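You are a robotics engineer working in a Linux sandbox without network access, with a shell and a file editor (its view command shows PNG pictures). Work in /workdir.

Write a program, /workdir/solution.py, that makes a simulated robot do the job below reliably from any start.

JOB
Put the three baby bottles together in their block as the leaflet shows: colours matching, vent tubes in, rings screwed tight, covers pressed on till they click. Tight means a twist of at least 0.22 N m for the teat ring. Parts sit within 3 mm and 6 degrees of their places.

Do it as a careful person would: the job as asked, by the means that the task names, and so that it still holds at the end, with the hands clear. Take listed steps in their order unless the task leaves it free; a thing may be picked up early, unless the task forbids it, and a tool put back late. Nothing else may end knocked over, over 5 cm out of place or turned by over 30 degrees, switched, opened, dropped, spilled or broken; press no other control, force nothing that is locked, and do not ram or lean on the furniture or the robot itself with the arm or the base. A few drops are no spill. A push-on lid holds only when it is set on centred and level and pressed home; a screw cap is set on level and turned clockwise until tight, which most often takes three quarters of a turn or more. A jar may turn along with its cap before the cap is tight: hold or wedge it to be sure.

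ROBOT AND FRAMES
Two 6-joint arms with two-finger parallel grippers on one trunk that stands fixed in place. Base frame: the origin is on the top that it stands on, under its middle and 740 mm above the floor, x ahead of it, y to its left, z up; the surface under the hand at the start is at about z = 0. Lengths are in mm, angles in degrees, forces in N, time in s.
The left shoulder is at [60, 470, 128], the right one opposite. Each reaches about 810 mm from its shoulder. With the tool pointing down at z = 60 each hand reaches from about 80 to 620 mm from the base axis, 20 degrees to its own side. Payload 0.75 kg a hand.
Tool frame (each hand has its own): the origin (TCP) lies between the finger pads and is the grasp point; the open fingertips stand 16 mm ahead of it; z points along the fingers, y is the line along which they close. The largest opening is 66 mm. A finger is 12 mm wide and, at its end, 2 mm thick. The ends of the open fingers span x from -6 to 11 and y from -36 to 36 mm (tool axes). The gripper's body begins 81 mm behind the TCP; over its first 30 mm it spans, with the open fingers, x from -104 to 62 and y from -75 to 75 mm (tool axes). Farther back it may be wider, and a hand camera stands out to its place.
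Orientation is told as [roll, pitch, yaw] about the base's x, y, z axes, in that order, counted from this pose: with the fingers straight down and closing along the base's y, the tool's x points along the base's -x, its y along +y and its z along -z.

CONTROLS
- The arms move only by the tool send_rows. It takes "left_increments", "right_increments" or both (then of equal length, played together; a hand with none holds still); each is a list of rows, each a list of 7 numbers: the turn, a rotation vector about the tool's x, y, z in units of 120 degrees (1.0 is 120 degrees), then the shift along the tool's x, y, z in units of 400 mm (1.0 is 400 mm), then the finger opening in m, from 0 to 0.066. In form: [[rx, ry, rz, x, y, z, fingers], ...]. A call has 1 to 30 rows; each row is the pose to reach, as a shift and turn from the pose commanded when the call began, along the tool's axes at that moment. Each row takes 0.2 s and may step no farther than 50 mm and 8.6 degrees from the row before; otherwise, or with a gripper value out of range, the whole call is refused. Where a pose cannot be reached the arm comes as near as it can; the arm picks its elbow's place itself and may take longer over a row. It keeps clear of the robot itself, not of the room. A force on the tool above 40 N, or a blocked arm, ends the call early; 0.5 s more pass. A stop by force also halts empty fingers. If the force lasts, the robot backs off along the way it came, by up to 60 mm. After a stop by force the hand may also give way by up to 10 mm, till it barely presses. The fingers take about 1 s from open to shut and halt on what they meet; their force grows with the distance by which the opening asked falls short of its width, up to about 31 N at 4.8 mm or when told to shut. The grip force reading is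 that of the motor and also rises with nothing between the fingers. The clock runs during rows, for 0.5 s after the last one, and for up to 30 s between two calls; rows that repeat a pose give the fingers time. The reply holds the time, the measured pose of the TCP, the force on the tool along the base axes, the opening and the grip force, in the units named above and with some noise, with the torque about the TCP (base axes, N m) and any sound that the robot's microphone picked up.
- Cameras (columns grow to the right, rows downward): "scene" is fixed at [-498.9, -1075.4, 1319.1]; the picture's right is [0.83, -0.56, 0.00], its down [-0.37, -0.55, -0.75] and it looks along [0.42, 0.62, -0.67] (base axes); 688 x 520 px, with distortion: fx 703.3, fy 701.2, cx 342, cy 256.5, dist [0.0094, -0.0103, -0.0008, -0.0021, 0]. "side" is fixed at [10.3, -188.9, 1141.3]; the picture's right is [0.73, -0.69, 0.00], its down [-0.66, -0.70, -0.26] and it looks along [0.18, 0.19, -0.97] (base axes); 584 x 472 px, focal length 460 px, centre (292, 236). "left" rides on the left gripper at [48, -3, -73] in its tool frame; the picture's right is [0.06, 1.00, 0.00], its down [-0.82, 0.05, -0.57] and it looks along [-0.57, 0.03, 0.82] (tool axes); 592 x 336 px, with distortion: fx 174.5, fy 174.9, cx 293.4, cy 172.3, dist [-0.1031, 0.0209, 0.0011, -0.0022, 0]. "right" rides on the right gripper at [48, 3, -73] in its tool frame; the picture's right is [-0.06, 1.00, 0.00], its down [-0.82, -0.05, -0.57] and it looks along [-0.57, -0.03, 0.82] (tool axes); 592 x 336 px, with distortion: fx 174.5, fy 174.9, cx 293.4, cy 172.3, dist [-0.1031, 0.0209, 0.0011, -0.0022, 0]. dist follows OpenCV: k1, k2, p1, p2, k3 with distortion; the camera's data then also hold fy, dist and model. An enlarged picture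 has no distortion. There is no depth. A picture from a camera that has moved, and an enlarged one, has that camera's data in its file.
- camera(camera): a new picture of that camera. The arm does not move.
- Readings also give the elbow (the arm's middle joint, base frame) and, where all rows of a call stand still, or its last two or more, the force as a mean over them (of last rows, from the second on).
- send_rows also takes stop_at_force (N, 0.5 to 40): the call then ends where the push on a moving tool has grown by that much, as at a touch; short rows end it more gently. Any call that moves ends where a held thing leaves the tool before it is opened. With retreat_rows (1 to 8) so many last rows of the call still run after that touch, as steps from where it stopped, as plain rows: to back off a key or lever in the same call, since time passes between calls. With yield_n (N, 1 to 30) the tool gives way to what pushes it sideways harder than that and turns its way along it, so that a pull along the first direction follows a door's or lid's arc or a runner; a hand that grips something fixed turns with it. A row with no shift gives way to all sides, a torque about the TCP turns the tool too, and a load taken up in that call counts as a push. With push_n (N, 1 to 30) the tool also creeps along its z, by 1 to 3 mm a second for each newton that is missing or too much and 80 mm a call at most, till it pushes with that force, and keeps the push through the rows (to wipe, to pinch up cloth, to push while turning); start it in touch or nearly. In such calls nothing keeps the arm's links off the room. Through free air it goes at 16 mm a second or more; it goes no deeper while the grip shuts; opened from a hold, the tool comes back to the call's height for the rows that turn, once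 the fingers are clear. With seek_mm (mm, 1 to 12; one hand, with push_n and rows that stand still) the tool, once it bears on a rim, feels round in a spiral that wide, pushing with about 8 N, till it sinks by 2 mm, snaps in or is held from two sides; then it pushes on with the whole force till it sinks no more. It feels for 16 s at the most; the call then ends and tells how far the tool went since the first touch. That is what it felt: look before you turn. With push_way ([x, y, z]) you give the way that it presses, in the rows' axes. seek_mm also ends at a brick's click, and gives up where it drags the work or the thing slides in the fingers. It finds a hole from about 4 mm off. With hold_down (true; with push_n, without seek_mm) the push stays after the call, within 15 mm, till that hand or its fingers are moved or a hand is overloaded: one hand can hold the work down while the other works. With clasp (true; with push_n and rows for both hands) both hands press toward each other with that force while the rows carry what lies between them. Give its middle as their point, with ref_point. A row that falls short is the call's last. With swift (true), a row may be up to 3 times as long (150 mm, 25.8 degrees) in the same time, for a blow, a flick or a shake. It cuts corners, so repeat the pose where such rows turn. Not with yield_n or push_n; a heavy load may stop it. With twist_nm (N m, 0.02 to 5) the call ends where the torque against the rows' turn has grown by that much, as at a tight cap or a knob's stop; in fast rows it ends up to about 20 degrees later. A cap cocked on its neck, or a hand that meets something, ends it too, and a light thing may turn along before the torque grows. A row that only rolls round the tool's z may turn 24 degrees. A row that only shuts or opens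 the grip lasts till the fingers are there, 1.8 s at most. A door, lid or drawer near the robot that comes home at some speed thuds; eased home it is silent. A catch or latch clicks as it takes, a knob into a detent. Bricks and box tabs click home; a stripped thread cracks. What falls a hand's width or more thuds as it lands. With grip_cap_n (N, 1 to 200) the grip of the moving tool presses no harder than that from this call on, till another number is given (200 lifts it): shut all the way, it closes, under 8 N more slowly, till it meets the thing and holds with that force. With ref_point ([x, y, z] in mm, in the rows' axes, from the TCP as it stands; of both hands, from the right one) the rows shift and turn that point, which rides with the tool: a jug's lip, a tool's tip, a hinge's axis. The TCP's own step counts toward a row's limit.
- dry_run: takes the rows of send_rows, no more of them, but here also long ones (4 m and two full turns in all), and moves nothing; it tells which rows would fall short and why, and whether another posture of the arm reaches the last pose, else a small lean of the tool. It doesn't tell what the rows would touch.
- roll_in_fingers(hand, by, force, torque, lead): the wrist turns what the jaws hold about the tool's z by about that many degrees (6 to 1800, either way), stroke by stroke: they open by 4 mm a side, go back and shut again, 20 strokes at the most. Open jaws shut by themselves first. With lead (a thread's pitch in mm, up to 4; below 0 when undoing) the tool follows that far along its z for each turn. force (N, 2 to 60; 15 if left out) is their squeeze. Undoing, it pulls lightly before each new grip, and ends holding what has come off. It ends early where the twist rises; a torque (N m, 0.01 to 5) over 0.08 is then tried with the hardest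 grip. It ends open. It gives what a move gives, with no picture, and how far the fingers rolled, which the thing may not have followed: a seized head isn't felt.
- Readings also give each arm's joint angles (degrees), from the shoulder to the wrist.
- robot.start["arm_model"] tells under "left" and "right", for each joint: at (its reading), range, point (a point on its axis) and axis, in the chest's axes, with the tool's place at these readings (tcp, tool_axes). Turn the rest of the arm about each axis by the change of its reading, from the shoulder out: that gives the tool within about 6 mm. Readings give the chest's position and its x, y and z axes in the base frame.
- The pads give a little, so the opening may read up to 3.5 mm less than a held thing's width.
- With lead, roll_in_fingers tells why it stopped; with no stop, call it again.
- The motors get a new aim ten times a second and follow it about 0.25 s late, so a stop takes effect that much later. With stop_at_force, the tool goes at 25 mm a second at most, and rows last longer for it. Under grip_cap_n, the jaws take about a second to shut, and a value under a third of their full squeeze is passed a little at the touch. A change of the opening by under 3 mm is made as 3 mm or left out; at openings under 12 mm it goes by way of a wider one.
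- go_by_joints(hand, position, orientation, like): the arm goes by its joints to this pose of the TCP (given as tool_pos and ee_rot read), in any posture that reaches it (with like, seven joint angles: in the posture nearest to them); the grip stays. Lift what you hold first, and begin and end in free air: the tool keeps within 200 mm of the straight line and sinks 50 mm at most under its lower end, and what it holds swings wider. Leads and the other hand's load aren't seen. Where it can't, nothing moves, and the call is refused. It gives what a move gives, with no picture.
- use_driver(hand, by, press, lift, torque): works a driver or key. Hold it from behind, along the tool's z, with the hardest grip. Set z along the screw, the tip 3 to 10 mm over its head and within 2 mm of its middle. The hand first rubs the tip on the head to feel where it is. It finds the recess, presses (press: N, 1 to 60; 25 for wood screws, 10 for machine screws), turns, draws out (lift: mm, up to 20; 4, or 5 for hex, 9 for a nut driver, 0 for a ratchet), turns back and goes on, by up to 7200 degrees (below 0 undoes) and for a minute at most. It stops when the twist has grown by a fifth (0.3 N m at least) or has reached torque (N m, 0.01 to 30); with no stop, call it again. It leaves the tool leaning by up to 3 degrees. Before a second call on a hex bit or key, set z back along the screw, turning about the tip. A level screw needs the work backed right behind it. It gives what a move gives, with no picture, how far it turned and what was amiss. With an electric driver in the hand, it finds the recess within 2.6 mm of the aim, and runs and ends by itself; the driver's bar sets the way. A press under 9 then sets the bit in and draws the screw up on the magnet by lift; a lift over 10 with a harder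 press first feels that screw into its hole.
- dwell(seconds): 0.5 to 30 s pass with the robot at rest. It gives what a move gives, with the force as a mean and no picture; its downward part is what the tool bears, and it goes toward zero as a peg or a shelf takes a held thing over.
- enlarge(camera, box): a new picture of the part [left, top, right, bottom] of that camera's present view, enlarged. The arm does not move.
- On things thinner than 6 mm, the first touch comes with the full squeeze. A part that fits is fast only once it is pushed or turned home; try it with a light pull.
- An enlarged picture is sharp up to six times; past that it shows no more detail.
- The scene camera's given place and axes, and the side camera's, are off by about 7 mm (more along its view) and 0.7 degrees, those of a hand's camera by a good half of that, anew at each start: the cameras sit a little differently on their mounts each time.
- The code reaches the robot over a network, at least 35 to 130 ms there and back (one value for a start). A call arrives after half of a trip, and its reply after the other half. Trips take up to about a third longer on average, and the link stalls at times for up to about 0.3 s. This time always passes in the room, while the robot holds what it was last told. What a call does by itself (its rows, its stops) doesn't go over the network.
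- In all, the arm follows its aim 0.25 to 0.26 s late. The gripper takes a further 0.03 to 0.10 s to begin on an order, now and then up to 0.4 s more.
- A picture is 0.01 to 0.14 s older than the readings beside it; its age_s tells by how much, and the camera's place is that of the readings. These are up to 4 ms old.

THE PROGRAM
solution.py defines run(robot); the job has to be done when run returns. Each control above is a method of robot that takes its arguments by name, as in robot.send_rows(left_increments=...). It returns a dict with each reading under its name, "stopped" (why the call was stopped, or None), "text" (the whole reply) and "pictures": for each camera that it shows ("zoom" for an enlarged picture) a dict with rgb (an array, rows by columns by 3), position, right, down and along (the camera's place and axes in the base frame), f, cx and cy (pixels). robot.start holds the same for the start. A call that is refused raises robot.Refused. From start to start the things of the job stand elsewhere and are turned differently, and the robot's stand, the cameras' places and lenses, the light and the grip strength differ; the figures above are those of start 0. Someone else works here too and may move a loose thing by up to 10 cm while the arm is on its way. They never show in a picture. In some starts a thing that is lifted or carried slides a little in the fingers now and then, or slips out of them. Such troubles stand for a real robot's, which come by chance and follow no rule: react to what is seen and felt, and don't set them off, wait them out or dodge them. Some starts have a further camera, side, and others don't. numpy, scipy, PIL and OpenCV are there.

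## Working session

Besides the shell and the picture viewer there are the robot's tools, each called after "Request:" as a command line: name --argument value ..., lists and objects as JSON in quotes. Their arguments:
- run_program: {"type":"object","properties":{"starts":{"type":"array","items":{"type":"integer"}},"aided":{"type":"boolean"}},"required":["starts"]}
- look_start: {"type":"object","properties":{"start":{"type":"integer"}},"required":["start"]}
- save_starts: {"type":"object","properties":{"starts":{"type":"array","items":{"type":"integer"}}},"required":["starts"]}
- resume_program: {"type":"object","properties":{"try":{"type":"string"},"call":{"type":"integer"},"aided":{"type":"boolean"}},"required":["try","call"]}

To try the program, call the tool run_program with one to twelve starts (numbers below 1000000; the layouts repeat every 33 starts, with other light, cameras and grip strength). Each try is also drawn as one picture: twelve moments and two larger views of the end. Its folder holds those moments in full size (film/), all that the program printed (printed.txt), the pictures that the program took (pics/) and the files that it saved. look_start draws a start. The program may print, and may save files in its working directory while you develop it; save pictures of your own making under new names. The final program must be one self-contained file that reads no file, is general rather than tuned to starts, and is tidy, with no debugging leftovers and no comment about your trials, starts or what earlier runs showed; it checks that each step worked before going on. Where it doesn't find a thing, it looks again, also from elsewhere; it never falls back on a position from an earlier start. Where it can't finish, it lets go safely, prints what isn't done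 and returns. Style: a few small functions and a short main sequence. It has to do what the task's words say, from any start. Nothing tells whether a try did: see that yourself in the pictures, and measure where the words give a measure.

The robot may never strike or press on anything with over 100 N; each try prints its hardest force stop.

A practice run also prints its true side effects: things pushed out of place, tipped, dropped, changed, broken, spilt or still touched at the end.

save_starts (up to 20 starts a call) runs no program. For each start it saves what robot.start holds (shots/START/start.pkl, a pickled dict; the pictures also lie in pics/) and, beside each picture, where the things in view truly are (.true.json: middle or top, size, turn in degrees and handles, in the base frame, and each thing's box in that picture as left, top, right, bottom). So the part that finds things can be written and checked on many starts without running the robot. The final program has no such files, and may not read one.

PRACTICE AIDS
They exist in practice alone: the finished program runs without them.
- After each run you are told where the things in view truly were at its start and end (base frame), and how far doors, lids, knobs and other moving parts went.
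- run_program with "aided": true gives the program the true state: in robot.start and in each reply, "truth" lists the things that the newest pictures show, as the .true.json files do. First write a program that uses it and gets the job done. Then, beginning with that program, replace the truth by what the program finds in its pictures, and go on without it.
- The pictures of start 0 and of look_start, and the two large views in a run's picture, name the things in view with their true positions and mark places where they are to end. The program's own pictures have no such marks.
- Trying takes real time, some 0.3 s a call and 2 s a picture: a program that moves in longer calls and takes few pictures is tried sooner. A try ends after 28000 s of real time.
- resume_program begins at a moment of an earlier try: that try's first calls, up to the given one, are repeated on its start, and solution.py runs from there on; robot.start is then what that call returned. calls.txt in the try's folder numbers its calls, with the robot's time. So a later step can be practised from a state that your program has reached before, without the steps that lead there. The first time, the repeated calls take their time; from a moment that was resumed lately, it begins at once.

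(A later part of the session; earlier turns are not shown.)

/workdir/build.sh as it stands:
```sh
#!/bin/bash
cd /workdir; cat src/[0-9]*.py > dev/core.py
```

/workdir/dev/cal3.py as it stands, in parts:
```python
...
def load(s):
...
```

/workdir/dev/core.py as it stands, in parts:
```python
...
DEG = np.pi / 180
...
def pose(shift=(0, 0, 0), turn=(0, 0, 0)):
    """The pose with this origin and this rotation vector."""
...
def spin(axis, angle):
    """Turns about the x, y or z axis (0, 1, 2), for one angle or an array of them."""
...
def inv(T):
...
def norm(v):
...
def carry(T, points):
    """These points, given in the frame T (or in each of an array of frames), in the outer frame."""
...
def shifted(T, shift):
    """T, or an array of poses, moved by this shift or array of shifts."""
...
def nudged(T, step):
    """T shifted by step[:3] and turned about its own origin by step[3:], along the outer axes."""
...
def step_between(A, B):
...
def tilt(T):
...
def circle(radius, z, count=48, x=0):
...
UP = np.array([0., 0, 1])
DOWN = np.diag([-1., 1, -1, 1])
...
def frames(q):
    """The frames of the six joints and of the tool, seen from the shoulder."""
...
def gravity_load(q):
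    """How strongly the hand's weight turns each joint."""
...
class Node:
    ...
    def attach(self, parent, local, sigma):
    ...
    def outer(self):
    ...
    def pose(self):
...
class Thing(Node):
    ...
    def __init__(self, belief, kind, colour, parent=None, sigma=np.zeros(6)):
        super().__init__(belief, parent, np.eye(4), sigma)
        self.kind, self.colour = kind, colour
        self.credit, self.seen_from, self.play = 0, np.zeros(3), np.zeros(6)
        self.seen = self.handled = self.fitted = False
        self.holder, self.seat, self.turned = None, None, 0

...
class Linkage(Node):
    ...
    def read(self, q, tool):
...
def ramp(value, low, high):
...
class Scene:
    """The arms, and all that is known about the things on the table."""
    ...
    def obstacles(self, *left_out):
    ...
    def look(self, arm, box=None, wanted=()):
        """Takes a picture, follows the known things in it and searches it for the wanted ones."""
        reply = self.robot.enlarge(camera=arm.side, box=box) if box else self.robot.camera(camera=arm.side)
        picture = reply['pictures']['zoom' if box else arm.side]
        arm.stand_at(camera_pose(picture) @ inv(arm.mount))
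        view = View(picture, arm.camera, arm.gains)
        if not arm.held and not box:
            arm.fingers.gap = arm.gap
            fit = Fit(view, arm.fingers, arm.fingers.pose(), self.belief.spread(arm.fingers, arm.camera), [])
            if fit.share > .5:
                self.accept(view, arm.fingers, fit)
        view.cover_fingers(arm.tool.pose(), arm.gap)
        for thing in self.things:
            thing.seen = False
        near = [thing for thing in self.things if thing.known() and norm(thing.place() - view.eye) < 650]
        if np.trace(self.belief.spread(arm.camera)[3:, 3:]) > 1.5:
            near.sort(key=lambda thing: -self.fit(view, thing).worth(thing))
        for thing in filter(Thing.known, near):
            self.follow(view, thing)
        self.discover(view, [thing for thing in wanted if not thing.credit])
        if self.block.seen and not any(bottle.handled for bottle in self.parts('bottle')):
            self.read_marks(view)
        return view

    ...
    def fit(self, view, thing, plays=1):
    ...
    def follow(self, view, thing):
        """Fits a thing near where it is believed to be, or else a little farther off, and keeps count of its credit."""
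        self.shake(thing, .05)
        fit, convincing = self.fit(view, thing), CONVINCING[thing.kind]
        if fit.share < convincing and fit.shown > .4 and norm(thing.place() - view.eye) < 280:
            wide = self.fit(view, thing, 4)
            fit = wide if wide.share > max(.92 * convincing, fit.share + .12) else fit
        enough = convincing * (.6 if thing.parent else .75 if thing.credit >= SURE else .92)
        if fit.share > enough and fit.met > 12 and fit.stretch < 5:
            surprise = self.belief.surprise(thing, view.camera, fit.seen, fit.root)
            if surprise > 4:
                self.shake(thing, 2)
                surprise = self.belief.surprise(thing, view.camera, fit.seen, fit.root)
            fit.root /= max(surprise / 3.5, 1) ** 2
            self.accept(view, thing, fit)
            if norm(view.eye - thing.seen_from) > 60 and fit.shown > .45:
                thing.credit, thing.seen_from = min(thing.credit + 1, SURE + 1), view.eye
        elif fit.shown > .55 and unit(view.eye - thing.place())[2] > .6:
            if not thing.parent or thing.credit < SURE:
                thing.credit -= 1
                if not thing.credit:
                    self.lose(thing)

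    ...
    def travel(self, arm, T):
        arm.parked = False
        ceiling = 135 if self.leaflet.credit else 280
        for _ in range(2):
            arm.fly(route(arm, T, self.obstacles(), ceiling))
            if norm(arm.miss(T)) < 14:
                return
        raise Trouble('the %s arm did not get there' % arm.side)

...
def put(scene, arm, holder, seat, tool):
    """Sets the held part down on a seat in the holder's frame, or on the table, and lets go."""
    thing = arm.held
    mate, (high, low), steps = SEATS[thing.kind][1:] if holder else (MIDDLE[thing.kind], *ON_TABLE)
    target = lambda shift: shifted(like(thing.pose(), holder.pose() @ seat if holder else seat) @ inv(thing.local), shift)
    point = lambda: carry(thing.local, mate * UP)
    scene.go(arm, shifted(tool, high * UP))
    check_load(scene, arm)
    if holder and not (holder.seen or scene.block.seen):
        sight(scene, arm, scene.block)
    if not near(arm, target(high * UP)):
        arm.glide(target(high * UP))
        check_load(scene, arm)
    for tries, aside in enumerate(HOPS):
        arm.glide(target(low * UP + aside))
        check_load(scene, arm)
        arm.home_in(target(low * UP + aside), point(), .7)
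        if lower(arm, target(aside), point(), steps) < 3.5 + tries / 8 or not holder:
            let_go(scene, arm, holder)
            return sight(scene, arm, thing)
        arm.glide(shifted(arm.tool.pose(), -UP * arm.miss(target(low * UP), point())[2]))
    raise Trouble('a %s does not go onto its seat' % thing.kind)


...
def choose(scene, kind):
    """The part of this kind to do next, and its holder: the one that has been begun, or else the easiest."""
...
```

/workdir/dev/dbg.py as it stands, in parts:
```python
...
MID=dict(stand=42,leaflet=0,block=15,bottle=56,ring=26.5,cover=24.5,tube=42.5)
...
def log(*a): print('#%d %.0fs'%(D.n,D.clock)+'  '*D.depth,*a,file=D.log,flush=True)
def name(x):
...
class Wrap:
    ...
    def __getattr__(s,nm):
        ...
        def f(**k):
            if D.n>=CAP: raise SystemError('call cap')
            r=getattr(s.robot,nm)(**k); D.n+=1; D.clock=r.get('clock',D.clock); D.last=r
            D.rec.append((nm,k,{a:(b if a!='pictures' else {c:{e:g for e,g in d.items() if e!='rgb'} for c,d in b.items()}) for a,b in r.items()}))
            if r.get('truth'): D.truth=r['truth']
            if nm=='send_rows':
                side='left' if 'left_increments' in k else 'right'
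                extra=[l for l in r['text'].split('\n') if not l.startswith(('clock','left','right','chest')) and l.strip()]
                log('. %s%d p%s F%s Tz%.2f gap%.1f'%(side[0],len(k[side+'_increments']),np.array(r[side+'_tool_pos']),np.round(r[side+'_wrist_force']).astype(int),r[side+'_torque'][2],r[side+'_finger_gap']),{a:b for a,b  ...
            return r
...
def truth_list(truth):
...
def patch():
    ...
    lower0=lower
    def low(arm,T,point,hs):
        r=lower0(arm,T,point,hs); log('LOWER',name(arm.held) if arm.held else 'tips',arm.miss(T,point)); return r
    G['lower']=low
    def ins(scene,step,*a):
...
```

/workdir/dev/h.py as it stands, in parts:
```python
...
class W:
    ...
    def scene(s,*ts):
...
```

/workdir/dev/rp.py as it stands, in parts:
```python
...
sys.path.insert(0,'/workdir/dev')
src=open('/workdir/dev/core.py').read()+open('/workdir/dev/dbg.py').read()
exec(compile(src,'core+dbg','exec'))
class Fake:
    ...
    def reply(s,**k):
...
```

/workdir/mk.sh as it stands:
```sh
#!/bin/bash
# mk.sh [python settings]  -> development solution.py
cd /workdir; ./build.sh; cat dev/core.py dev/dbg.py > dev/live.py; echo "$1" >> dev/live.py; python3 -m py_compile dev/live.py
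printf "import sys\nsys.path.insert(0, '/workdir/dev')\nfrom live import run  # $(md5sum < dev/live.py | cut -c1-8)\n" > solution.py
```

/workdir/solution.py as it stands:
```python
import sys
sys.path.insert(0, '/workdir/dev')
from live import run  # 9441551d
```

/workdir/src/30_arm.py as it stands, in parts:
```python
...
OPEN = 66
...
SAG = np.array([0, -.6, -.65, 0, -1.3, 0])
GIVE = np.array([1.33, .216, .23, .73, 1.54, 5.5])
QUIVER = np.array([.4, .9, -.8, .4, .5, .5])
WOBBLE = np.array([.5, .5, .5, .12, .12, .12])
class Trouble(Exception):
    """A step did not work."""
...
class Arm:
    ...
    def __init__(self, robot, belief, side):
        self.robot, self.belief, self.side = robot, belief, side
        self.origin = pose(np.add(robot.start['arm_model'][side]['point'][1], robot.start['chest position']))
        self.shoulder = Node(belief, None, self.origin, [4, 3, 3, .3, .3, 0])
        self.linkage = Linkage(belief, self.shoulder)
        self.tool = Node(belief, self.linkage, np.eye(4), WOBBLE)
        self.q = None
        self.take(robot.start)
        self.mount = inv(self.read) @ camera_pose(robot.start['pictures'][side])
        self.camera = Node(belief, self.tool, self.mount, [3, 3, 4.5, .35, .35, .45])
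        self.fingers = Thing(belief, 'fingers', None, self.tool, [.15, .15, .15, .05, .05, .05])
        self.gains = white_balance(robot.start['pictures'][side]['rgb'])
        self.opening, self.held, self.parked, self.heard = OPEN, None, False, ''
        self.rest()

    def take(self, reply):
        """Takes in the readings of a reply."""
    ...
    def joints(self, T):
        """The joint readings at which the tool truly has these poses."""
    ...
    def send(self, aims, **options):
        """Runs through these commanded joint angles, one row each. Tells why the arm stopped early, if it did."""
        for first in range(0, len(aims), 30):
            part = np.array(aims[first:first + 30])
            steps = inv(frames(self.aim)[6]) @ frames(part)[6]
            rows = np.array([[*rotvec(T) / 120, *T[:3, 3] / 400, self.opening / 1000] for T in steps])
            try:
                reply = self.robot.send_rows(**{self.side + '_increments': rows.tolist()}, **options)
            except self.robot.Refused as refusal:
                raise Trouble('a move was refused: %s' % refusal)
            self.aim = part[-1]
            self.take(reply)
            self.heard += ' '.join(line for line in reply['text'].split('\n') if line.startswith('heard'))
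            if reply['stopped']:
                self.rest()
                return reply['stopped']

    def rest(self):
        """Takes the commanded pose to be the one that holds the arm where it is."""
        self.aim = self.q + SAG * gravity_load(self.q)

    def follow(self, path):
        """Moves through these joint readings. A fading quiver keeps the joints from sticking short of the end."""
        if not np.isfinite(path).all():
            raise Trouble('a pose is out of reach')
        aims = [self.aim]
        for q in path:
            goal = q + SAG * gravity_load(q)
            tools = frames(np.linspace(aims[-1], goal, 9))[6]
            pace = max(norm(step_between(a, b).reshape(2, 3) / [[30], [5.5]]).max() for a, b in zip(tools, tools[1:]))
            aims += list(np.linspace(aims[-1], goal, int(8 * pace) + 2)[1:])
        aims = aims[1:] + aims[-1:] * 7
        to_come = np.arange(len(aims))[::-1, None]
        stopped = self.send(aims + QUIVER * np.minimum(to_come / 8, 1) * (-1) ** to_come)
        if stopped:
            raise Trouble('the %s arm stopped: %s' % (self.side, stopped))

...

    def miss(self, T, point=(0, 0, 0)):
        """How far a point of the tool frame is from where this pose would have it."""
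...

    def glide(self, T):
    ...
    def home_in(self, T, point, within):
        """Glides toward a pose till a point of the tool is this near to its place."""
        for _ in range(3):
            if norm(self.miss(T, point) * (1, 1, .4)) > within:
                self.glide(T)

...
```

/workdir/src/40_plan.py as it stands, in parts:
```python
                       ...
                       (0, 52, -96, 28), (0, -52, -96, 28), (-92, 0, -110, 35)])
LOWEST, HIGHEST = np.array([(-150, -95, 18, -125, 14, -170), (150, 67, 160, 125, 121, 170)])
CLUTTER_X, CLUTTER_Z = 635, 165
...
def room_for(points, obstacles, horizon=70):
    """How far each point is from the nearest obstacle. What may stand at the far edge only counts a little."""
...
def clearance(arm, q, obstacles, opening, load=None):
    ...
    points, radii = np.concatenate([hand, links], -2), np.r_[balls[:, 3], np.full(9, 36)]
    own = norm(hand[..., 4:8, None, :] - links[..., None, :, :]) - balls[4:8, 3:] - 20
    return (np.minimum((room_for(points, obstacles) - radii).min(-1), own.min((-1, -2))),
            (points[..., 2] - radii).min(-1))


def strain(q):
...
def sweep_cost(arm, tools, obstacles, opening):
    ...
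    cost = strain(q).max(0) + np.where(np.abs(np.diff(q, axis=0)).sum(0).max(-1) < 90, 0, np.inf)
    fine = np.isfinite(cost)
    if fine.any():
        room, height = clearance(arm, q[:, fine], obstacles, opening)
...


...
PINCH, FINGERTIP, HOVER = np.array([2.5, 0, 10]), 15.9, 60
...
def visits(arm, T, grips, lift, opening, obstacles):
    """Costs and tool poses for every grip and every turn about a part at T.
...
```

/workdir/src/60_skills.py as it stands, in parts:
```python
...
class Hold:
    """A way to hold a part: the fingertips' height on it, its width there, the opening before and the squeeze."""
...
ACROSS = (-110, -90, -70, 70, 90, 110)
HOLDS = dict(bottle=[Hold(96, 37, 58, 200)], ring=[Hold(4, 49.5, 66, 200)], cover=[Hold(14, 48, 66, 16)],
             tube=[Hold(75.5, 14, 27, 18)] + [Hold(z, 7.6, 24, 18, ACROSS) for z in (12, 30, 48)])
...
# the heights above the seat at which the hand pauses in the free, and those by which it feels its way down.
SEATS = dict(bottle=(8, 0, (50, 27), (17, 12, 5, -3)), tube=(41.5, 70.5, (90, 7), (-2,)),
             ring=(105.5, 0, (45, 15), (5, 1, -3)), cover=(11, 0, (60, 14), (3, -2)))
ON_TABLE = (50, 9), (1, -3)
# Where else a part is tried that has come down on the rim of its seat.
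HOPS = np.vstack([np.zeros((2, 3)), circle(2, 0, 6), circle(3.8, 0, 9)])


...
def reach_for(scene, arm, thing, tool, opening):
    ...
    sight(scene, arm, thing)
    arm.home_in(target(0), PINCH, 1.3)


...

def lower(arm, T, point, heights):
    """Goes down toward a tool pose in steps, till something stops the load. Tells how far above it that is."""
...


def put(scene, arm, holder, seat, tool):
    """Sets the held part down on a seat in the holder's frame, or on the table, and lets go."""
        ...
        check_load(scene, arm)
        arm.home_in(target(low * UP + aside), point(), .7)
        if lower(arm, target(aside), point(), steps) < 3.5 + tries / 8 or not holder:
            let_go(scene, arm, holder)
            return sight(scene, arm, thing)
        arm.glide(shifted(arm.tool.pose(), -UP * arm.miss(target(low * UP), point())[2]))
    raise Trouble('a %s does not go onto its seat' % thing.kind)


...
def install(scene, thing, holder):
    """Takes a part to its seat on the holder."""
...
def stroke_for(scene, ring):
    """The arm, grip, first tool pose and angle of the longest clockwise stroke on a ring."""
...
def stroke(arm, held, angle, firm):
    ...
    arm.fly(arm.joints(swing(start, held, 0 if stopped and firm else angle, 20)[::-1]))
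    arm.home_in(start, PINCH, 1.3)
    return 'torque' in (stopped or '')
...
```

```bash
cd /workdir/dev && export OMP_NUM_THREADS=1 && cat t17.py && cat > t31.py <<'E'
exec(open('t29.py').read().split('res=[]')[0])
Ti=np.linalg.inv(T); c=carry(Ti,[O+(0,0,32)])[:,0]; c[:,1]=np.abs(c[:,1])
def dist(p):
    B=p.reshape(-1,4); return norm(c[:,None]-B[:,:3])-B[:,3]
def loss(p,s):
    d=dist(p); m=-np.log(np.exp(-d/1).sum(1)+1e-300)*1; u=np.where(y,-m,m)/s
    return -np.log(.01+.99/(1+np.exp(-np.clip(u,-50,50)))).sum()+1e-4*((p-p0)**2).sum()
for p0 in ([5,35,10,115,0,40,-95,160],[5,35,10,115,0,40,-95,160,-80,0,-110,140],[5,35,10,115,0,40,-95,160,-80,0,-110,140,50,0,-100,140]):
    p=p0=np.array(p0,float)
    for s in (8,3,2): r=minimize(loss,p,args=(s,),method='L-BFGS-B'); p=r.x
    m=dist(p).min(1); print('%.0f'%r.fun,((m<0)!=y).sum(),'\n',p.reshape(-1,4))
    bad=np.flatnonzero((m<0)!=y); print(np.sort(m[bad]).round(0))
E
python3 t31.py
```

```text
from h import *
import glob
LAY=pickle.load(open('/workdir/v/layouts.pkl','rb'))
def scene_for(s):
    st=pickle.load(open(f'/workdir/shots/{s}/start.pkl','rb')); S=Scene(type('R',(),dict(start=st))); free=list(S.things)
    for k,col,c,t in truth_list(LAY[s]):
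        th=[x for x in free if x.kind==k][0]; free.remove(th); th.credit=3
        if k=='leaflet': T=pose(c,(0,0,t['yaw']))
        else: T=pose(c)@spin(2,t['yaw'])@spin(1,t['tilt'])@pose((0,0,-MID[k]))
        th.attach(None,T,np.zeros(6))
    S.marks=np.eye(3); return S
def one(s):
    S=scene_for(s); out=[]; t0=time.time()
    def do(th,holder):
        e=Errand(S,th,holder); c,arm,hold,tool=e.plan(); lean=np.arccos(-(inv(th.pose())@tool)[2,2])/DEG
        out.append('%s%s%.0f/%.0f%s'%(th.kind[0],arm.side[0].upper(),c,lean,'*' if 'stopovers' in e.__dict__ else '')); th.attach(holder,e.seat,np.zeros(6)); th.fitted=True
    for i in range(3):
        b=min([b for b in S.parts('bottle') if not b.fitted],key=lambda b:Errand(S,b,S.block).direct_cost()); do(b,S.block)
    for i in range(3): do(*easiest(S,'tube',S.lacking('bottle','tube')))
    for r,b in zip(S.parts('ring'),S.parts('bottle')):
        do(r,b)
        try: arm,held,tool,span=stroke_for(S,r); out.append('(%s%d,%d)'%(arm.side[0],span,round(tilt(held@DOWN))))
        except Trouble: out.append('(X)')
    for i in range(3): do(*easiest(S,'cover',S.lacking('ring','cover')))
    return '%2d %.0fs '%(s,time.time()-t0)+' '.join(out)
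if __name__=='__main__':
    from multiprocessing import Pool
    for r in Pool(2).imap(one,[int(x) for x in sys.argv[1:]] or range(33)): print(r,flush=True)
86 31 
 [[  8.2  33.1   7.1 125.1]
 [ -1.4  30.1 -82.8 170.6]]
[-19. -10.  -8.  -6.  -3.  -2.  -2.  -1.  -1.  -1.  -1.  -1.  -0.  -0.  -0.  -0.   1.   1.   1.   2.   2.   4.   7.   7.   8.   8.   9.  10.  17.  29.  39.]
71 27 
 [[   7.6   32.5    7.1  125.5]
 [   0.4   34.7  -75.2  164.4]
 [-150.6   13.6 -121.3  116. ]]
[-19.  -9.  -8.  -4.  -3.  -2.  -1.  -1.  -1.  -1.  -0.  -0.  -0.   0.   1.   1.   1.   1.   2.   3.   5.   6.   8.   9.  11.  12.  21.]
59 24 
 [[   7.5   32.4    7.3  125.4]
 [   0.3   35.6  -73.6  163.3]
 [-151.3   14.1 -120.7  115.2]
 [ 125.4  -17.3  -64.1   66.3]]
[-19.  -9.  -8.  -3.  -3.  -3.  -1.  -1.  -1.  -1.  -0.  -0.  -0.   1.   1.   1.   1.   2.   2.   3.   5.   5.   7.   9.]
```

```bash
cd /workdir && python3 - <<'E'
import re
def sub(f,a,b,n=1):
    s=open(f).read(); assert s.count(a)>=1,(f,a); open(f,'w').write(s.replace(a,b) if n==0 else s.replace(a,b,n))
f='src/30_arm.py'
sub(f,"QUIVER = np.array([.4, .9, -.8, .4, .5, .5])","QUIVER, FADE = np.array([.6, 1.8, -1.7, .6, .7, .7]), np.r_[np.linspace(1, .35, 8), 0]")
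sub(f,"self.opening, self.held, self.parked, self.heard = OPEN, None, False, ''","self.opening, self.held, self.parked, self.heard, self.barred = OPEN, None, False, '', []")
sub(f,"""            if reply['stopped']:
                self.rest()
                return reply['stopped']

    def rest(self):
        \"\"\"Takes the commanded pose to be the one that holds the arm where it is.\"\"\"
        self.aim = self.q + SAG * gravity_load(self.q)
""","""            if 'out of reach' in reply['text'] and norm(step_between(frames(self.aim)[6], frames(self.q)[6])[:3]) > 12:
                self.barred.append(self.aim)
                reply['stopped'] = 'the pose is out of reach'
            if reply['stopped']:
                self.aim = self.idle()
                return reply['stopped']

    def idle(self):
        \"\"\"The command that holds the arm where it is.\"\"\"
        return self.q + SAG * gravity_load(self.q)
""")
sub(f,"        self.rest()\n\n    def take","        self.aim = self.idle()\n\n    def take")
s=open(f).read()
a=s.index("    def follow(self, path):"); b=s.index("    def miss(")
s=s[:a]+'''    def follow(self, path, quivering=False):
        """Moves through these joint readings. A quiver that fades at the end keeps the joints from sticking."""
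        if not np.isfinite(path).all():
            raise Trouble('a pose is out of reach')
        aims = [self.aim]
        for q in path:
            goal = q + SAG * gravity_load(q)
            tools = frames(np.linspace(aims[-1], goal, 9))[6]
            pace = max(norm(step_between(a, b).reshape(2, 3) / [[36], [6.5]]).max() for a, b in zip(tools, tools[1:]))
            aims += list(np.linspace(aims[-1], goal, int(8 * pace) + 2)[1:])
        quiver = np.r_[np.full(len(aims) - 1, quivering), FADE]
        quiver[-2::-2] *= -1
        stopped = self.send(aims[1:] + aims[-1:] * len(FADE) + np.outer(quiver, QUIVER))
        if stopped:
            raise Trouble('the %s arm stopped: %s' % (self.side, stopped))

    def fly(self, path):
        """Follows a path that ends in free air, where the arm shows what its commands truly come to."""
        trust = .5 + .5 * ramp(norm(path[-1] - self.q), 3, 15)
        self.follow(path)
        if self.force > 18:
            raise Trouble('the %s arm has met something' % self.side)
        self.aim = self.aim + trust * (self.idle() - self.aim)

    def line(self, T, stride=22):
        """The joint readings along a straight line to this true pose of the tool."""
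        now = self.tool.pose()
        step = step_between(now, T)
        count = int(max(norm(step[:3]) / stride, norm(step[3:]) / 5)) + 1
        return self.joints(np.array([nudged(now, step * (i + 1) / count) for i in range(count)]))

'''+s[b:]
s=s.replace("""        for _ in range(3):
            if norm(self.miss(T, point) * (1, 1, .4)) > within:""","""        for _ in range(2):
            if norm(self.miss(T, point) * (1, 1, .4)) > within:""")
open(f,'w').write(s)

f='src/40_plan.py'
sub(f,"LOWEST, HIGHEST","""# Balls in the tool frame, mirrored in y, out of which the controller keeps the middle of the arm's foot.
KEEP_OUT, FOOT = np.array([(8, 33, 7, 126), (0, 35, -78, 166), (-140, 14, -120, 120)]), (0, 0, -96)
LOWEST, HIGHEST""")
sub(f,"""    own = norm(hand[..., 4:8, None, :] - links[..., None, :, :]) - balls[4:8, 3:] - 20
    return (np.minimum((room_for(points, obstacles) - radii).min(-1), own.min((-1, -2))),
            (points[..., 2] - radii).min(-1))
""","""    own = norm(hand[..., 4:8, None, :] - links[..., None, :, :]) - balls[4:8, 3:] - 20
    kept = [norm(carry(frames(q)[6], KEEP_OUT[:, :3] * (1, y, 1)) - FOOT) - KEEP_OUT[:, 3] + 5 for y in (1, -1)]
    room = [(room_for(points, obstacles) - radii).min(-1), own.min((-1, -2)), np.min(kept, (0, -1))]
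    return np.min(room, 0), (points[..., 2] - radii).min(-1)
""")
sub(f,"""    fine = np.isfinite(cost)
""","""    for barred in arm.barred:
        cost[(np.abs(q - barred).max(-1) < 12).any(0)] = np.inf
    fine = np.isfinite(cost)
""")

f='src/60_skills.py'
sub(f,"HOLDS = dict(bottle=[Hold(96, 37, 58, 200)]","HOLDS = dict(bottle=[Hold(96, 37, 58, 200, range(-30, 61, 10))]")
sub(f,"""SEATS = dict(bottle=(8, 0, (50, 27), (17, 12, 5, -3)), tube=(41.5, 70.5, (90, 7), (-2,)),
             ring=(105.5, 0, (45, 15), (5, 1, -3)), cover=(11, 0, (60, 14), (3, -2)))
ON_TABLE = (50, 9), (1, -3)
# Where else a part is tried that has come down on the rim of its seat.
HOPS = np.vstack([np.zeros((2, 3)), circle(2, 0, 6), circle(3.8, 0, 9)])
""","""SEATS = dict(bottle=(8, 0, (50, 28), (18, 13, -2)), tube=(41.5, 70.5, (90, 6), (-1,)),
             ring=(105.5, 0, (45, 15), (5.5, 2.5, -2)), cover=(11, 0, (60, 14), (3.5, -1)))
ON_TABLE = (50, 9), (1, -3)
# How a part feels round on the rim of its seat, and where it is tried afresh.
SPIRAL = circle(1, 0, 7)[np.arange(21) % 7] * np.linspace(1, 4, 21)[:, None]
HOPS = np.vstack([np.zeros((2, 3)), circle(2.5, 0, 5)])
""")
s=open(f).read()
a=s.index("def lower("); b=s.index("def put(")
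s=s[:a]+'''def lower(arm, T, point, heights, stir=False):
    """Goes down toward a tool pose in steps, till something stops the load. Tells how far above it that is."""
    above = lambda: arm.miss(T, point)[2]
    for height in heights:
        arm.follow(arm.line(shifted(T, height * UP), 2.5), True)
        blocked = above()
        if blocked > max(height, 1) + 1.8:
            if stir:
                arm.follow(arm.joints(shifted(T, np.vstack([SPIRAL, 0 * UP]) + (blocked - 2.8) * UP)), True)
            if above() > blocked - 1.5:
                break
    return above()


'''+s[b:]
s=s.replace("arm.home_in(target(low * UP + aside), point(), .7)","arm.home_in(target(low * UP + aside), point(), 1.2)")
s=s.replace("if lower(arm, target(aside), point(), steps) < 3.5 + tries / 8 or not holder:","if lower(arm, target(aside), point(), steps, holder) < 3.3 + tries / 4 or not holder:")
s=s.replace("        arm.glide(shifted(arm.tool.pose(), -UP * arm.miss(target(low * UP), point())[2]))\n","")
s=s.replace("arm.home_in(target(0), PINCH, 1.3)","arm.home_in(target(0), PINCH, 1.6)").replace("arm.home_in(start, PINCH, 1.3)","arm.home_in(start, PINCH, 1.6)")
s=s.replace("SPIRAL = circle(1, 0, 7)[np.arange(21) % 7] * np.linspace(1, 4, 21)[:, None]","SPIRAL = circle(1, 0, 7)[np.arange(20) % 7] * np.linspace(1, 4, 20)[:, None]")
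open(f,'w').write(s)

f='dev/dbg.py'
sub(f,"if not l.startswith(('clock','left','right','chest')) and l.strip()]","if (not l.startswith(('clock','left','right','chest')) or 'out of reach' in l) and l.strip()]")
sub(f,"""    def low(arm,T,point,hs):
        r=lower0(arm,T,point,hs); log('LOWER',name(arm.held) if arm.held else 'tips',arm.miss(T,point)); return r
""","""    def low(arm,T,point,*a):
        f0=arm.follow
        def f(*b): f0(*b); log('   at',arm.miss(T,point))
        arm.follow=f
        try: r=lower0(arm,T,point,*a)
        finally: del arm.follow
        log('LOWER',name(arm.held) if arm.held else 'tips',arm.miss(T,point)); return r
""")
E
grep -n "rest()" src/*.py
cat > dev/t17.py <<'E'
from rp import *
LAY=pickle.load(open('/workdir/v/layouts.pkl','rb'))
def scene_for(s):
    st=pickle.load(open(f'/workdir/shots/{s}/start.pkl','rb')); S=Scene(type('R',(),dict(start=st))); free=list(S.things)
    for k,col,c,t in LAY[s] if isinstance(LAY[s][0],tuple) else [(k,None,c,t) for k,c,t in truth_list(LAY[s])]:
        th=[x for x in free if x.kind==k][0]; free.remove(th); th.credit=3
        if k=='leaflet': T=pose(c,(0,0,t['yaw']))
        else: T=pose(c)@spin(2,t['yaw'])@spin(1,t['tilt'])@pose((0,0,-MID[k]))
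        th.attach(None,T,np.zeros(6))
    S.marks=np.eye(3); return S
def one(s):
    S=scene_for(s); out=[]; t0=time.time(); G=globals()
    lean=lambda L:np.arctan2(L[2,0],-L[2,2])/DEG
    def pick(scene,arm,th,hold,tool,lift):
        th.handled=True; th.attach(arm.tool,inv(tool)@th.pose(),np.zeros(6)); arm.held=th; out.append('%s%s%.0f'%(th.kind[0],arm.side[0].upper(),lean(inv(th.local)))); G['tl']=tool
    def put(scene,arm,holder,seat,tool):
        th=arm.held; arm.held=None; T=tool@th.local; th.attach(holder,inv(holder.pose())@T if holder else T,np.zeros(6)); 
        c=sum(visits(arm,T,(inv(T)@tool)[None],30*UP,30,S.obstacles(th))[0].min() for _ in [0]); out[-1]+='%s%s'%('' if holder else '*','' if c<5 else '!%.0f'%c)
    G['pick'],G['put']=pick,put
    for kind in('bottle','tube','ring','cover'):
        for i in range(3):
            part,holder=choose(S,kind)
            try:
                install(S,part,holder)
                if kind=='ring': arm,held,tool,span=stroke_for(S,part); out.append('(%s%d,%d)'%(arm.side[0],span,round(tilt(held@DOWN))))
            except Trouble as e: out.append('XX[%s]'%e); part.attach(holder,pose((0,0,SEATS[kind][0])),np.zeros(6))
            part.fitted=True
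    return '%2d %.0fs '%(s,time.time()-t0)+' '.join(out)
if __name__=='__main__':
    from multiprocessing import Pool
    for r in Pool(2).imap(one,[int(x) for x in sys.argv[1:]] or range(33)): print(r,flush=True)
E
./build.sh; export OMP_NUM_THREADS=1 OPENBLAS_NUM_THREADS=1; cd dev; time python3 t17.py
```

```text
multiprocessing.pool.RemoteTraceback: 
"""
Traceback (most recent call last):
  File "core+dbg", line 676, in send
AttributeError: type object 'R' has no attribute 'send_rows'

During handling of the above exception, another exception occurred:

Traceback (most recent call last):
  File "/workdir/dev/t17.py", line 24, in one
    install(S,part,holder)
    ~~~~~~~^^^^^^^^^^^^^^^
  File "core+dbg", line 1474, in install
  File "core+dbg", line 1437, in fetch
  File "core+dbg", line 1332, in pick
  File "core+dbg", line 1318, in reach_for
  File "core+dbg", line 1197, in go
  File "core+dbg", line 1210, in park
  File "core+dbg", line 1204, in travel
  File "core+dbg", line 712, in fly
  File "core+dbg", line 705, in follow
  File "core+dbg", line 677, in send
AttributeError: type object 'R' has no attribute 'Refused'
"""

The above exception was the direct cause of the following exception:

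Traceback (most recent call last):
  File "/workdir/dev/t17.py", line 31, in <module>
    for r in Pool(2).imap(one,[int(x) for x in sys.argv[1:]] or range(33)): print(r,flush=True)
             ~~~~~~~~~~~~^^^^^^^^^^^^^^^^^^^^^^^^^^^^^^^^^^^^^^^^^^^^^^^^^
AttributeError: type object 'R' has no attribute 'Refused'

real	0m0.415s
user	0m0.499s
sys	0m0.092s
```

```bash
cd /workdir/dev; sed -i 's/G=globals()/G=vars(sys.modules["rp"])/' t17.py; export OMP_NUM_THREADS=1 OPENBLAS_NUM_THREADS=1; time python3 t17.py 2>&1 | tail -40
```

```text
 0 3s bL-0 bL-0 bL-0 tL10 tL10 tL50!6 rL-0!inf (l230,0) rL-30!inf (l330,0) rR-0* rL-0!inf (l330,0) cL-0!inf cR-10!inf cR-30!inf
 1 2s bL-20 bL-30 bL40 tR-10 tL-30 XX[a tube cannot be grasped] rR-0!inf (r330,0) rR-0!inf (r330,0) rR-0!inf (r330,0) cR-0!inf cR-0!inf cR-0!inf
 2 2s bR-0 bL-0 bL-20 tL10 tL-10 tR-30 rR-0!inf (l330,0) rR-0!inf (r330,0) rR-10!inf (l330,0) cR-0!inf cR10!inf cR-10!inf
 3 2s bL-10 bL-30 bL-0* bR-0 tR-10 tL-20 tL-40 rR-0!inf (r330,0) rR-0!inf (r330,0) rR-20!inf (r330,0) cR-0!inf cR-0!inf cR-0!inf
 4 2s bL-0 bL-20 bR-30 tR-10 tL-10 tL-40 rR-0!inf (r330,0) rR-0!inf (r330,0) rR-0!inf (l330,0) cR-0!inf cR-0!inf cR-0!inf
 5 4s bL-0 bL-0 bL-0 tL10 tL10 tR-90!inf rL-0!inf (r330,0) rL-20!inf (l330,0) rR-20!inf (l330,0) cR-0!inf cL-10!inf cL-20!inf
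 6 3s bL-0 bL-0 bL-20 tL10 tL-10 tL-40 rR-0!inf (l240,0) rR-0!inf (r330,0) rR-10!inf (l210,0) cR-0!inf cR-0!inf cR-10!inf
 7 4s bL-10 bR-20 bL40 tL-10 tR-20 tL-90!inf rR-0!inf (r330,0) rR-0!inf (r330,0) rR-0!inf (r330,0) cR-0!inf cR-0!inf cR-0!inf
 8 2s bL-0 bL-0 bL-0 tL10 tL10 tL-60!7 rR-10!inf (l330,0) rL-20!inf (l330,0) rR-30!inf (l330,0) cL-10!inf cR-20!inf cR20!inf
 9 2s bL-0 bL-10 bR-10 tL10 tL-10 tL-30 rR-0!inf (r330,0) rR-0!inf (r330,0) rR-0!inf (l330,0) cR-0!inf cR-0!inf cR-10!inf
10 3s bL-0 bL-0 bL-20 tL10 tL-10 tL30 rR-10!inf (r330,0) rR-10!inf (l330,0) rR-30!inf (l330,0) cR-0!inf cR-10!inf cR-30!inf
11 2s bL-0 bL-0 bL-0 tL10 tL10 tL-60!7 rR-0!inf (r250,0) rR-10!inf (l330,0) rR-20!inf (l330,0) cR-0!inf cR-10!inf cR-30!inf
12 2s bL-0 bL-0 bL-10 tL10 tL10 tL-10 rR-0!inf (r330,0) rR-0!inf (l330,0) rL-0!inf (l330,0) cR-0!inf cR-10!inf cL-30!inf
13 4s bL-0 bL-0 bL-0 tL10 tL10 tL-90!inf rR-10!inf (l330,0) rR-30!inf (l330,0) rR-0* rL-0!inf (l330,0) cL-0!inf cL-10!inf cR-20!inf
14 3s bL-0 bL-0 bL-0 tL10 tL10 tL-90!inf rL-10!inf (l330,0) rL-30!inf (l330,0) rR-30!inf (l330,0) cL-30!inf cR-30!inf cR-30!inf
15 4s bL-0 bL-0 bL-0 tL10 tL10 tL-60!7 rR-0!inf (l330,0) rR-20!inf (l330,0) rR-40!inf (l330,0) cR-0!inf cL-10!inf cR-20!inf
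16 2s bL-0 bL-10 bL-20 tL10 tL10 tL-60!7 rR-0!inf (r330,0) rR-0!inf (r330,0) rR20!inf (l330,0) cR-0!inf cR-0!inf cR-20!inf
17 2s bL-0 bL-0 bL-20 tL10 tL-0 tL-20 rR-0!inf (r330,0) rR-10!inf (l330,0) rR-30!inf (l330,0) cR-0!inf cR-10!inf cL-20!inf
18 2s bL-0 bL-0 bL-0 tL10 tL10 tL-60!7 rR-10!inf (l330,0) rL-20!inf (l330,0) rR-30!inf (l330,0) cL-0!inf cR-10!inf cR-30!inf
19 2s bL-0 bL-10 bL-30 tL-0 tL-20 tL-60!8 rR-0!inf (r330,0) rR-10!inf (r330,0) rR-10!inf (l330,0) cR-0!inf cR-0!inf cR-10!inf
20 2s bR-0 bL-0 bL30 tL10 tR-10 tR40 rR-0!inf (r330,0) rR-0!inf (r330,0) rR-10!inf (l330,0) cR-0!inf cR-0!inf cR-10!inf
21 2s bL-0 bL-0 bL-10 tL10 tL-10 tL-50!6 rR-0!inf (l330,0) rR-10!inf (r90,8) rR-10!inf (l330,0) cR-0!inf cR-10!inf cL-20!inf
22 2s bR-0 bL-10 bL-30 tL10 tL-20 tL60!9 rR-0!inf (l330,0) rR-0!inf (r330,0) rR-0!inf (r330,0) cR-0!inf cR-0!inf cR-0!inf
23 2s bL-0 bL-10 bL-20 tL10 tL-10 tL-30 rR-0!inf (r330,0) rR-0!inf (r330,0) rR-0!inf (r330,0) cR-0!inf cR-0!inf cR-0!inf
24 3s bL-0 bL-10 bL-30 tL10 tR-10 tL60!9 rR-0!inf (r330,0) rR-0!inf (r330,0) rR-0!inf (r330,0) cR-0!inf cR-0!inf cR-0!inf
25 2s bL-0 bL-10 bL-10 tL10 tL10 tL-20 rR-0!inf (r330,0) rR-10!inf (l330,0) rR-30!inf (l330,0) cR-0!inf cR-10!inf cR30!inf
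26 2s bL-0 bR-20 bL-20 tR10 tL-10 tR-20 rR-0!inf (r330,0) rR-0!inf (r330,0) rR-0!inf (l330,0) cR-0!inf cR-0!inf cR-0!inf
27 2s bL-0 bL-10 bL-30 tL10 tL-20 tL40!5 rR-10!inf (l330,0) rR10!inf (r330,0) rR30!inf (r330,0) cR-0!inf cR-0!inf cR-10!inf
28 2s bL-0 bL-0 bL-0 tL10 tL10 tL-50!6 rR-0!inf (l330,0) rR-20!inf (l330,0) rR-40!inf (l330,0) cR-0!inf cR-20!inf cR-40!inf
29 2s bL-0 bL-10 bL-30 tL10 tL-20 tR30 rR-0!inf (r330,0) rR-0!inf (r330,0) rR10!inf (r330,0) cR-0!inf cR-0!inf cR-0!inf
30 3s bL-0 bL-0 bL-0 tL10 tL10 tL-90* tR-40 rR-10!inf (l330,0) rR-20!inf (l330,0) rR-40!inf (l330,0) cR-10!inf cL-30!inf cR-30!inf
31 3s bL-0 bL-0 bL-0 tL10 tL10 tL60!9 rL-0!inf (l330,0) rL-20!inf (l330,0) rR-30!inf (l330,0) cR20!inf cR-30!inf cR-40!inf
32 2s bL-0 bR-10 bL-20 tL10 tL-10 tL-60!7 rR-0!inf (r330,0) rR-0!inf (r330,0) rR-10!inf (l330,0) cR-0!inf cR-10!inf cR20!inf
real	0m42.090s
user	1m14.671s
sys	0m7.618s
```

```bash
cd /workdir && cat > dev/ed.py <<'E'
def sub(f,a,b,n=1):
    f='/workdir/'+f if '/' in f else __import__('glob').glob('/workdir/src/%s*'%f)[0]
    s=open(f).read(); assert s.count(a)>=1,(f,a); open(f,'w').write(s.replace(a,b) if n==0 else s.replace(a,b,n))
def cut(f,a,b,new):
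    f='/workdir/'+f if '/' in f else __import__('glob').glob('/workdir/src/%s*'%f)[0]
    s=open(f).read(); i=s.index(a); j=s.index(b,i+1) if b else len(s); open(f,'w').write(s[:i]+new+s[j:])
E
cd dev && python3 - <<'E'
from ed import *
sub('10',"self.seen = self.handled = self.fitted = False","self.shown, self.seen, self.handled, self.fitted = 0, False, False, False")
sub('50',"            thing.seen = False\n","            thing.shown, thing.seen = 0, False\n")
sub('50',"        enough = convincing *","        thing.shown = fit.shown\n        enough = convincing *")
sub('60',"if holder and not (holder.seen or scene.block.seen):","if holder and scene.block.shown > .18 and not (holder.seen or scene.block.seen):")
E
cd ..; ./mk.sh "CAP=650"
```

```text
(no output)
```

Request:
run_program --starts '[0,3,5]' --aided true

```text
start 0: the program ran to its end; ended at 1702 s after 650 calls; force stops 0; side effects: none; picture: runs/027_start0/film.png
truly, at the start (base frame, mm): bottle block middle [163.0, 148.0, 15.0], turned -105.0 degrees; vented bottle middle [247.0, 561.0, 56.0], turned -42.0 degrees; vent tube middle [475.0, 453.0, 43.0], turned 106.0 degrees; vented bottle middle [300.0, 356.0, 56.0], turned 87.0 degrees; vent tube middle [504.0, 371.0, 43.0], turned 109.0 degrees; vented bottle middle [298.0, 153.0, 56.0], turned 23.0 degrees; vent tube middle [193.0, 452.0, 12.0], turned 3.0 degrees; teat ring middle [142.0, -305.0, 27.0], turned 116.0 degrees; teat cover middle [306.0, 34.0, 25.0], turned -129.0 degrees; teat ring middle [149.0, -198.0, 27.0], turned 139.0 degrees; teat cover middle [375.0, -170.0, 25.0], turned 53.0 degrees; teat ring middle [379.0, 181.0, 27.0], turned 176.0 degrees; teat cover middle [294.0, -383.0,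 25.0], turned 172.0 degrees; tube stand middle [420.0, 444.0, 42.0], turned -96.0 degrees; bottle leaflet middle [586.0, 87.0, 133.0], turned -83.0 degrees; milk filters box middle [725.0, -740.0, 80.0], turned -83.0 degrees
truly, at the end (base frame, mm): bottle block middle [164.0, 149.0, 15.0], turned -105.0 degrees; vented bottle middle [188.0, 242.0, 64.0], turned 131.0 degrees; vent tube middle [164.0, 150.0, 92.0], turned -80.0 degrees; vented bottle middle [164.0, 150.0, 64.0], turned -78.0 degrees; vent tube middle [140.0, 58.0, 92.0], turned -118.0 degrees; vented bottle middle [141.0, 57.0, 64.0], turned -123.0 degrees; vent tube middle [188.0, 242.0, 92.0], turned 47.0 degrees; teat ring middle [188.0, 242.0, 135.0], turned -170.0 degrees; teat cover middle [188.0, 242.0, 146.0], turned -129.0 degrees; teat ring middle [164.0, 150.0, 135.0], turned -139.0 degrees; teat cover middle [375.0, -170.0, 25.0], turned 53.0 degrees; teat ring middle [141.0, 57.0, 135.0], turned -162.0 degrees; teat cover middle [294.0, -383.0, 25.0], turned 172.0 degrees; tube stand middle [420.0, 444.0, 42.0], turned -96.0 degrees; bottle leaflet middle [586.0, 87.0, 133.0], turned -83.0 degrees
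[]
                                                        ~~~~~^^^^^^^^^^^^^^
  File "/workdir/dev/live.py", line 1097, in look
    reply = self.robot.enlarge(camera=arm.side, box=box) if box else self.robot.camera(camera=arm.side)
                                                                     ~~~~~~~~~~~~~~~~~^^^^^^^^^^^^^^^^^
  File "/workdir/dev/live.py", line 1678, in f
    if D.n>=CAP: raise SystemError('call cap')
                 ^^^^^^^^^^^^^^^^^^^^^^^^^^^^^
SystemError: call cap

calls 650 clock 1702 real 3239 steps 10 troubles 4 #398 a ring does not go onto its seat; #447 a ring does not go onto its seat; #494 a ring does not go onto its seat; #540 a ring does not go onto its seat

start 3: the program ran to its end; ended at 1103 s after 497 calls; force stops 0; side effects: none; picture: runs/027_start3/film.png
truly, at the start (base frame, mm): bottle block middle [202.0, -163.0, 15.0], turned -97.0 degrees; vented bottle middle [321.0, 510.0, 56.0], turned -74.0 degrees; vent tube middle [352.0, 201.0, 43.0], turned -22.0 degrees; vented bottle middle [70.0, 290.0, 56.0], turned -122.0 degrees; vent tube middle [300.0, 33.0, 43.0], turned 14.0 degrees; vented bottle middle [209.0, 267.0, 56.0], turned 76.0 degrees; vent tube middle [221.0, 100.0, 12.0], turned 179.0 degrees; teat ring middle [274.0, -363.0, 27.0], turned -15.0 degrees; teat cover middle [359.0, -362.0, 25.0], turned 88.0 degrees; teat ring middle [395.0, -264.0, 27.0], turned -13.0 degrees; teat cover middle [400.0, -64.0, 25.0], turned 92.0 degrees; teat ring middle [419.0, 25.0, 27.0], turned -26.0 degrees; teat cover middle [381.0, -166.0, 25.0], turned 77.0 degrees; bottle leaflet middle [606.0, 80.0, 133.0], turned -93.0 degrees; tube stand middle [405.0, 330.0, 42.0], turned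 -90.0 degrees
truly, at the end (base frame, mm): bottle block middle [202.0, -163.0, 15.0], turned -97.0 degrees; vented bottle middle [213.0, -68.0, 64.0], turned 90.0 degrees; vent tube middle [213.0, -68.0, 92.0], turned -176.0 degrees; vented bottle middle [203.0, -162.0, 64.0], turned 68.0 degrees; vent tube middle [202.0, -162.0, 92.0], turned -157.0 degrees; vented bottle middle [192.0, -257.0, 64.0], turned -102.0 degrees; vent tube middle [193.0, -257.0, 92.0], turned 71.0 degrees; teat ring middle [213.0, -68.0, 135.0], turned 84.0 degrees; teat cover middle [213.0, -68.0, 145.0], turned 138.0 degrees; teat ring middle [203.0, -162.0, 135.0], turned 29.0 degrees; teat cover middle [203.0, -162.0, 145.0], turned 112.0 degrees; teat ring middle [192.0, -257.0, 135.0], turned 34.0 degrees; teat cover middle [192.0, -257.0, 145.0], turned 94.0 degrees; tube stand middle [405.0, 330.0, 42.0], turned -90.0 degrees
calls 497 clock 1103 real 1610 steps 12 troubles 0

start 5: the program ran to its end; ended at 1678 s after 650 calls; force stops 0; side effects: none; picture: runs/027_start5/film.png
truly, at the start (base frame, mm): bottle block middle [274.0, 90.0, 15.0], turned -89.0 degrees; vented bottle middle [208.0, 534.0, 56.0], turned 67.0 degrees; vent tube middle [503.0, 416.0, 43.0], turned -47.0 degrees; vented bottle middle [213.0, 317.0, 56.0], turned -76.0 degrees; vent tube middle [396.0, 192.0, 43.0], turned 27.0 degrees; vented bottle middle [299.0, 438.0, 56.0], turned -120.0 degrees; vent tube middle [155.0, 136.0, 12.0], turned -2.0 degrees; teat ring middle [79.0, -150.0, 27.0], turned -146.0 degrees; teat cover middle [398.0, 17.0, 25.0], turned 170.0 degrees; teat ring middle [240.0, -197.0, 27.0], turned -80.0 degrees; teat cover middle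 [383.0, -261.0, 25.0], turned -74.0 degrees; teat ring middle [124.0, 168.0, 27.0], turned 135.0 degrees; teat cover middle [390.0, -77.0, 25.0], turned -133.0 degrees; tube stand middle [405.0, 430.0, 42.0], turned -90.0 degrees; bottle leaflet middle [600.0, 68.0, 133.0], turned -82.0 degrees
truly, at the end (base frame, mm): bottle block middle [273.0, 90.0, 15.0], turned -89.0 degrees; vented bottle middle [272.0, 186.0, 64.0], turned -126.0 degrees; vent tube middle [273.0, -4.0, 92.0], turned 4.0 degrees; vented bottle middle [273.0, 91.0, 64.0], turned -100.0 degrees; vent tube middle [273.0, 90.0, 93.0], turned 8.0 degrees; vented bottle middle [273.0, -4.0, 64.0], turned 80.0 degrees; vent tube middle [272.0, 185.0, 93.0], turned -87.0 degrees; teat ring middle [272.0, 186.0, 135.0], turned -38.0 degrees; teat cover middle [398.0, 17.0, 25.0], turned 170.0 degrees; teat ring middle [240.0, -197.0, 27.0], turned -80.0 degrees; teat cover middle [383.0, -261.0, 25.0], turned -74.0 degrees; teat ring middle [273.0, -4.0, 135.0], turned -148.0 degrees; teat cover middle [390.0, -77.0, 25.0], turned -133.0 degrees; tube stand middle [405.0, 430.0, 42.0], turned -90.0 degrees; bottle leaflet middle [600.0, 68.0, 133.0], turned -82.0 degrees
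 line 712, in fly
    self.follow(path)
    ~~~~~~~~~~~^^^^^^
  File "/workdir/dev/live.py", line 705, in follow
    stopped = self.send(aims[1:] + aims[-1:] * len(FADE) + np.outer(quiver, QUIVER))
  File "/workdir/dev/live.py", line 676, in send
    reply = self.robot.send_rows(**{self.side + '_increments': rows.tolist()}, **options)
  File "/workdir/dev/live.py", line 1678, in f
    if D.n>=CAP: raise SystemError('call cap')
                 ^^^^^^^^^^^^^^^^^^^^^^^^^^^^^
SystemError: call cap

calls 650 clock 1678 real 2618 steps 9 troubles 8 #154 the fingers missed a tube; #294 a ring does not go onto its seat; #334 a ring does not go onto its seat; #373 a ring does not go onto its seat; #409 a ring does not go onto its seat; #450 a ring does not go onto its seat; #488 a ring does not go onto its seat; #529 a ring does not go onto its s
```

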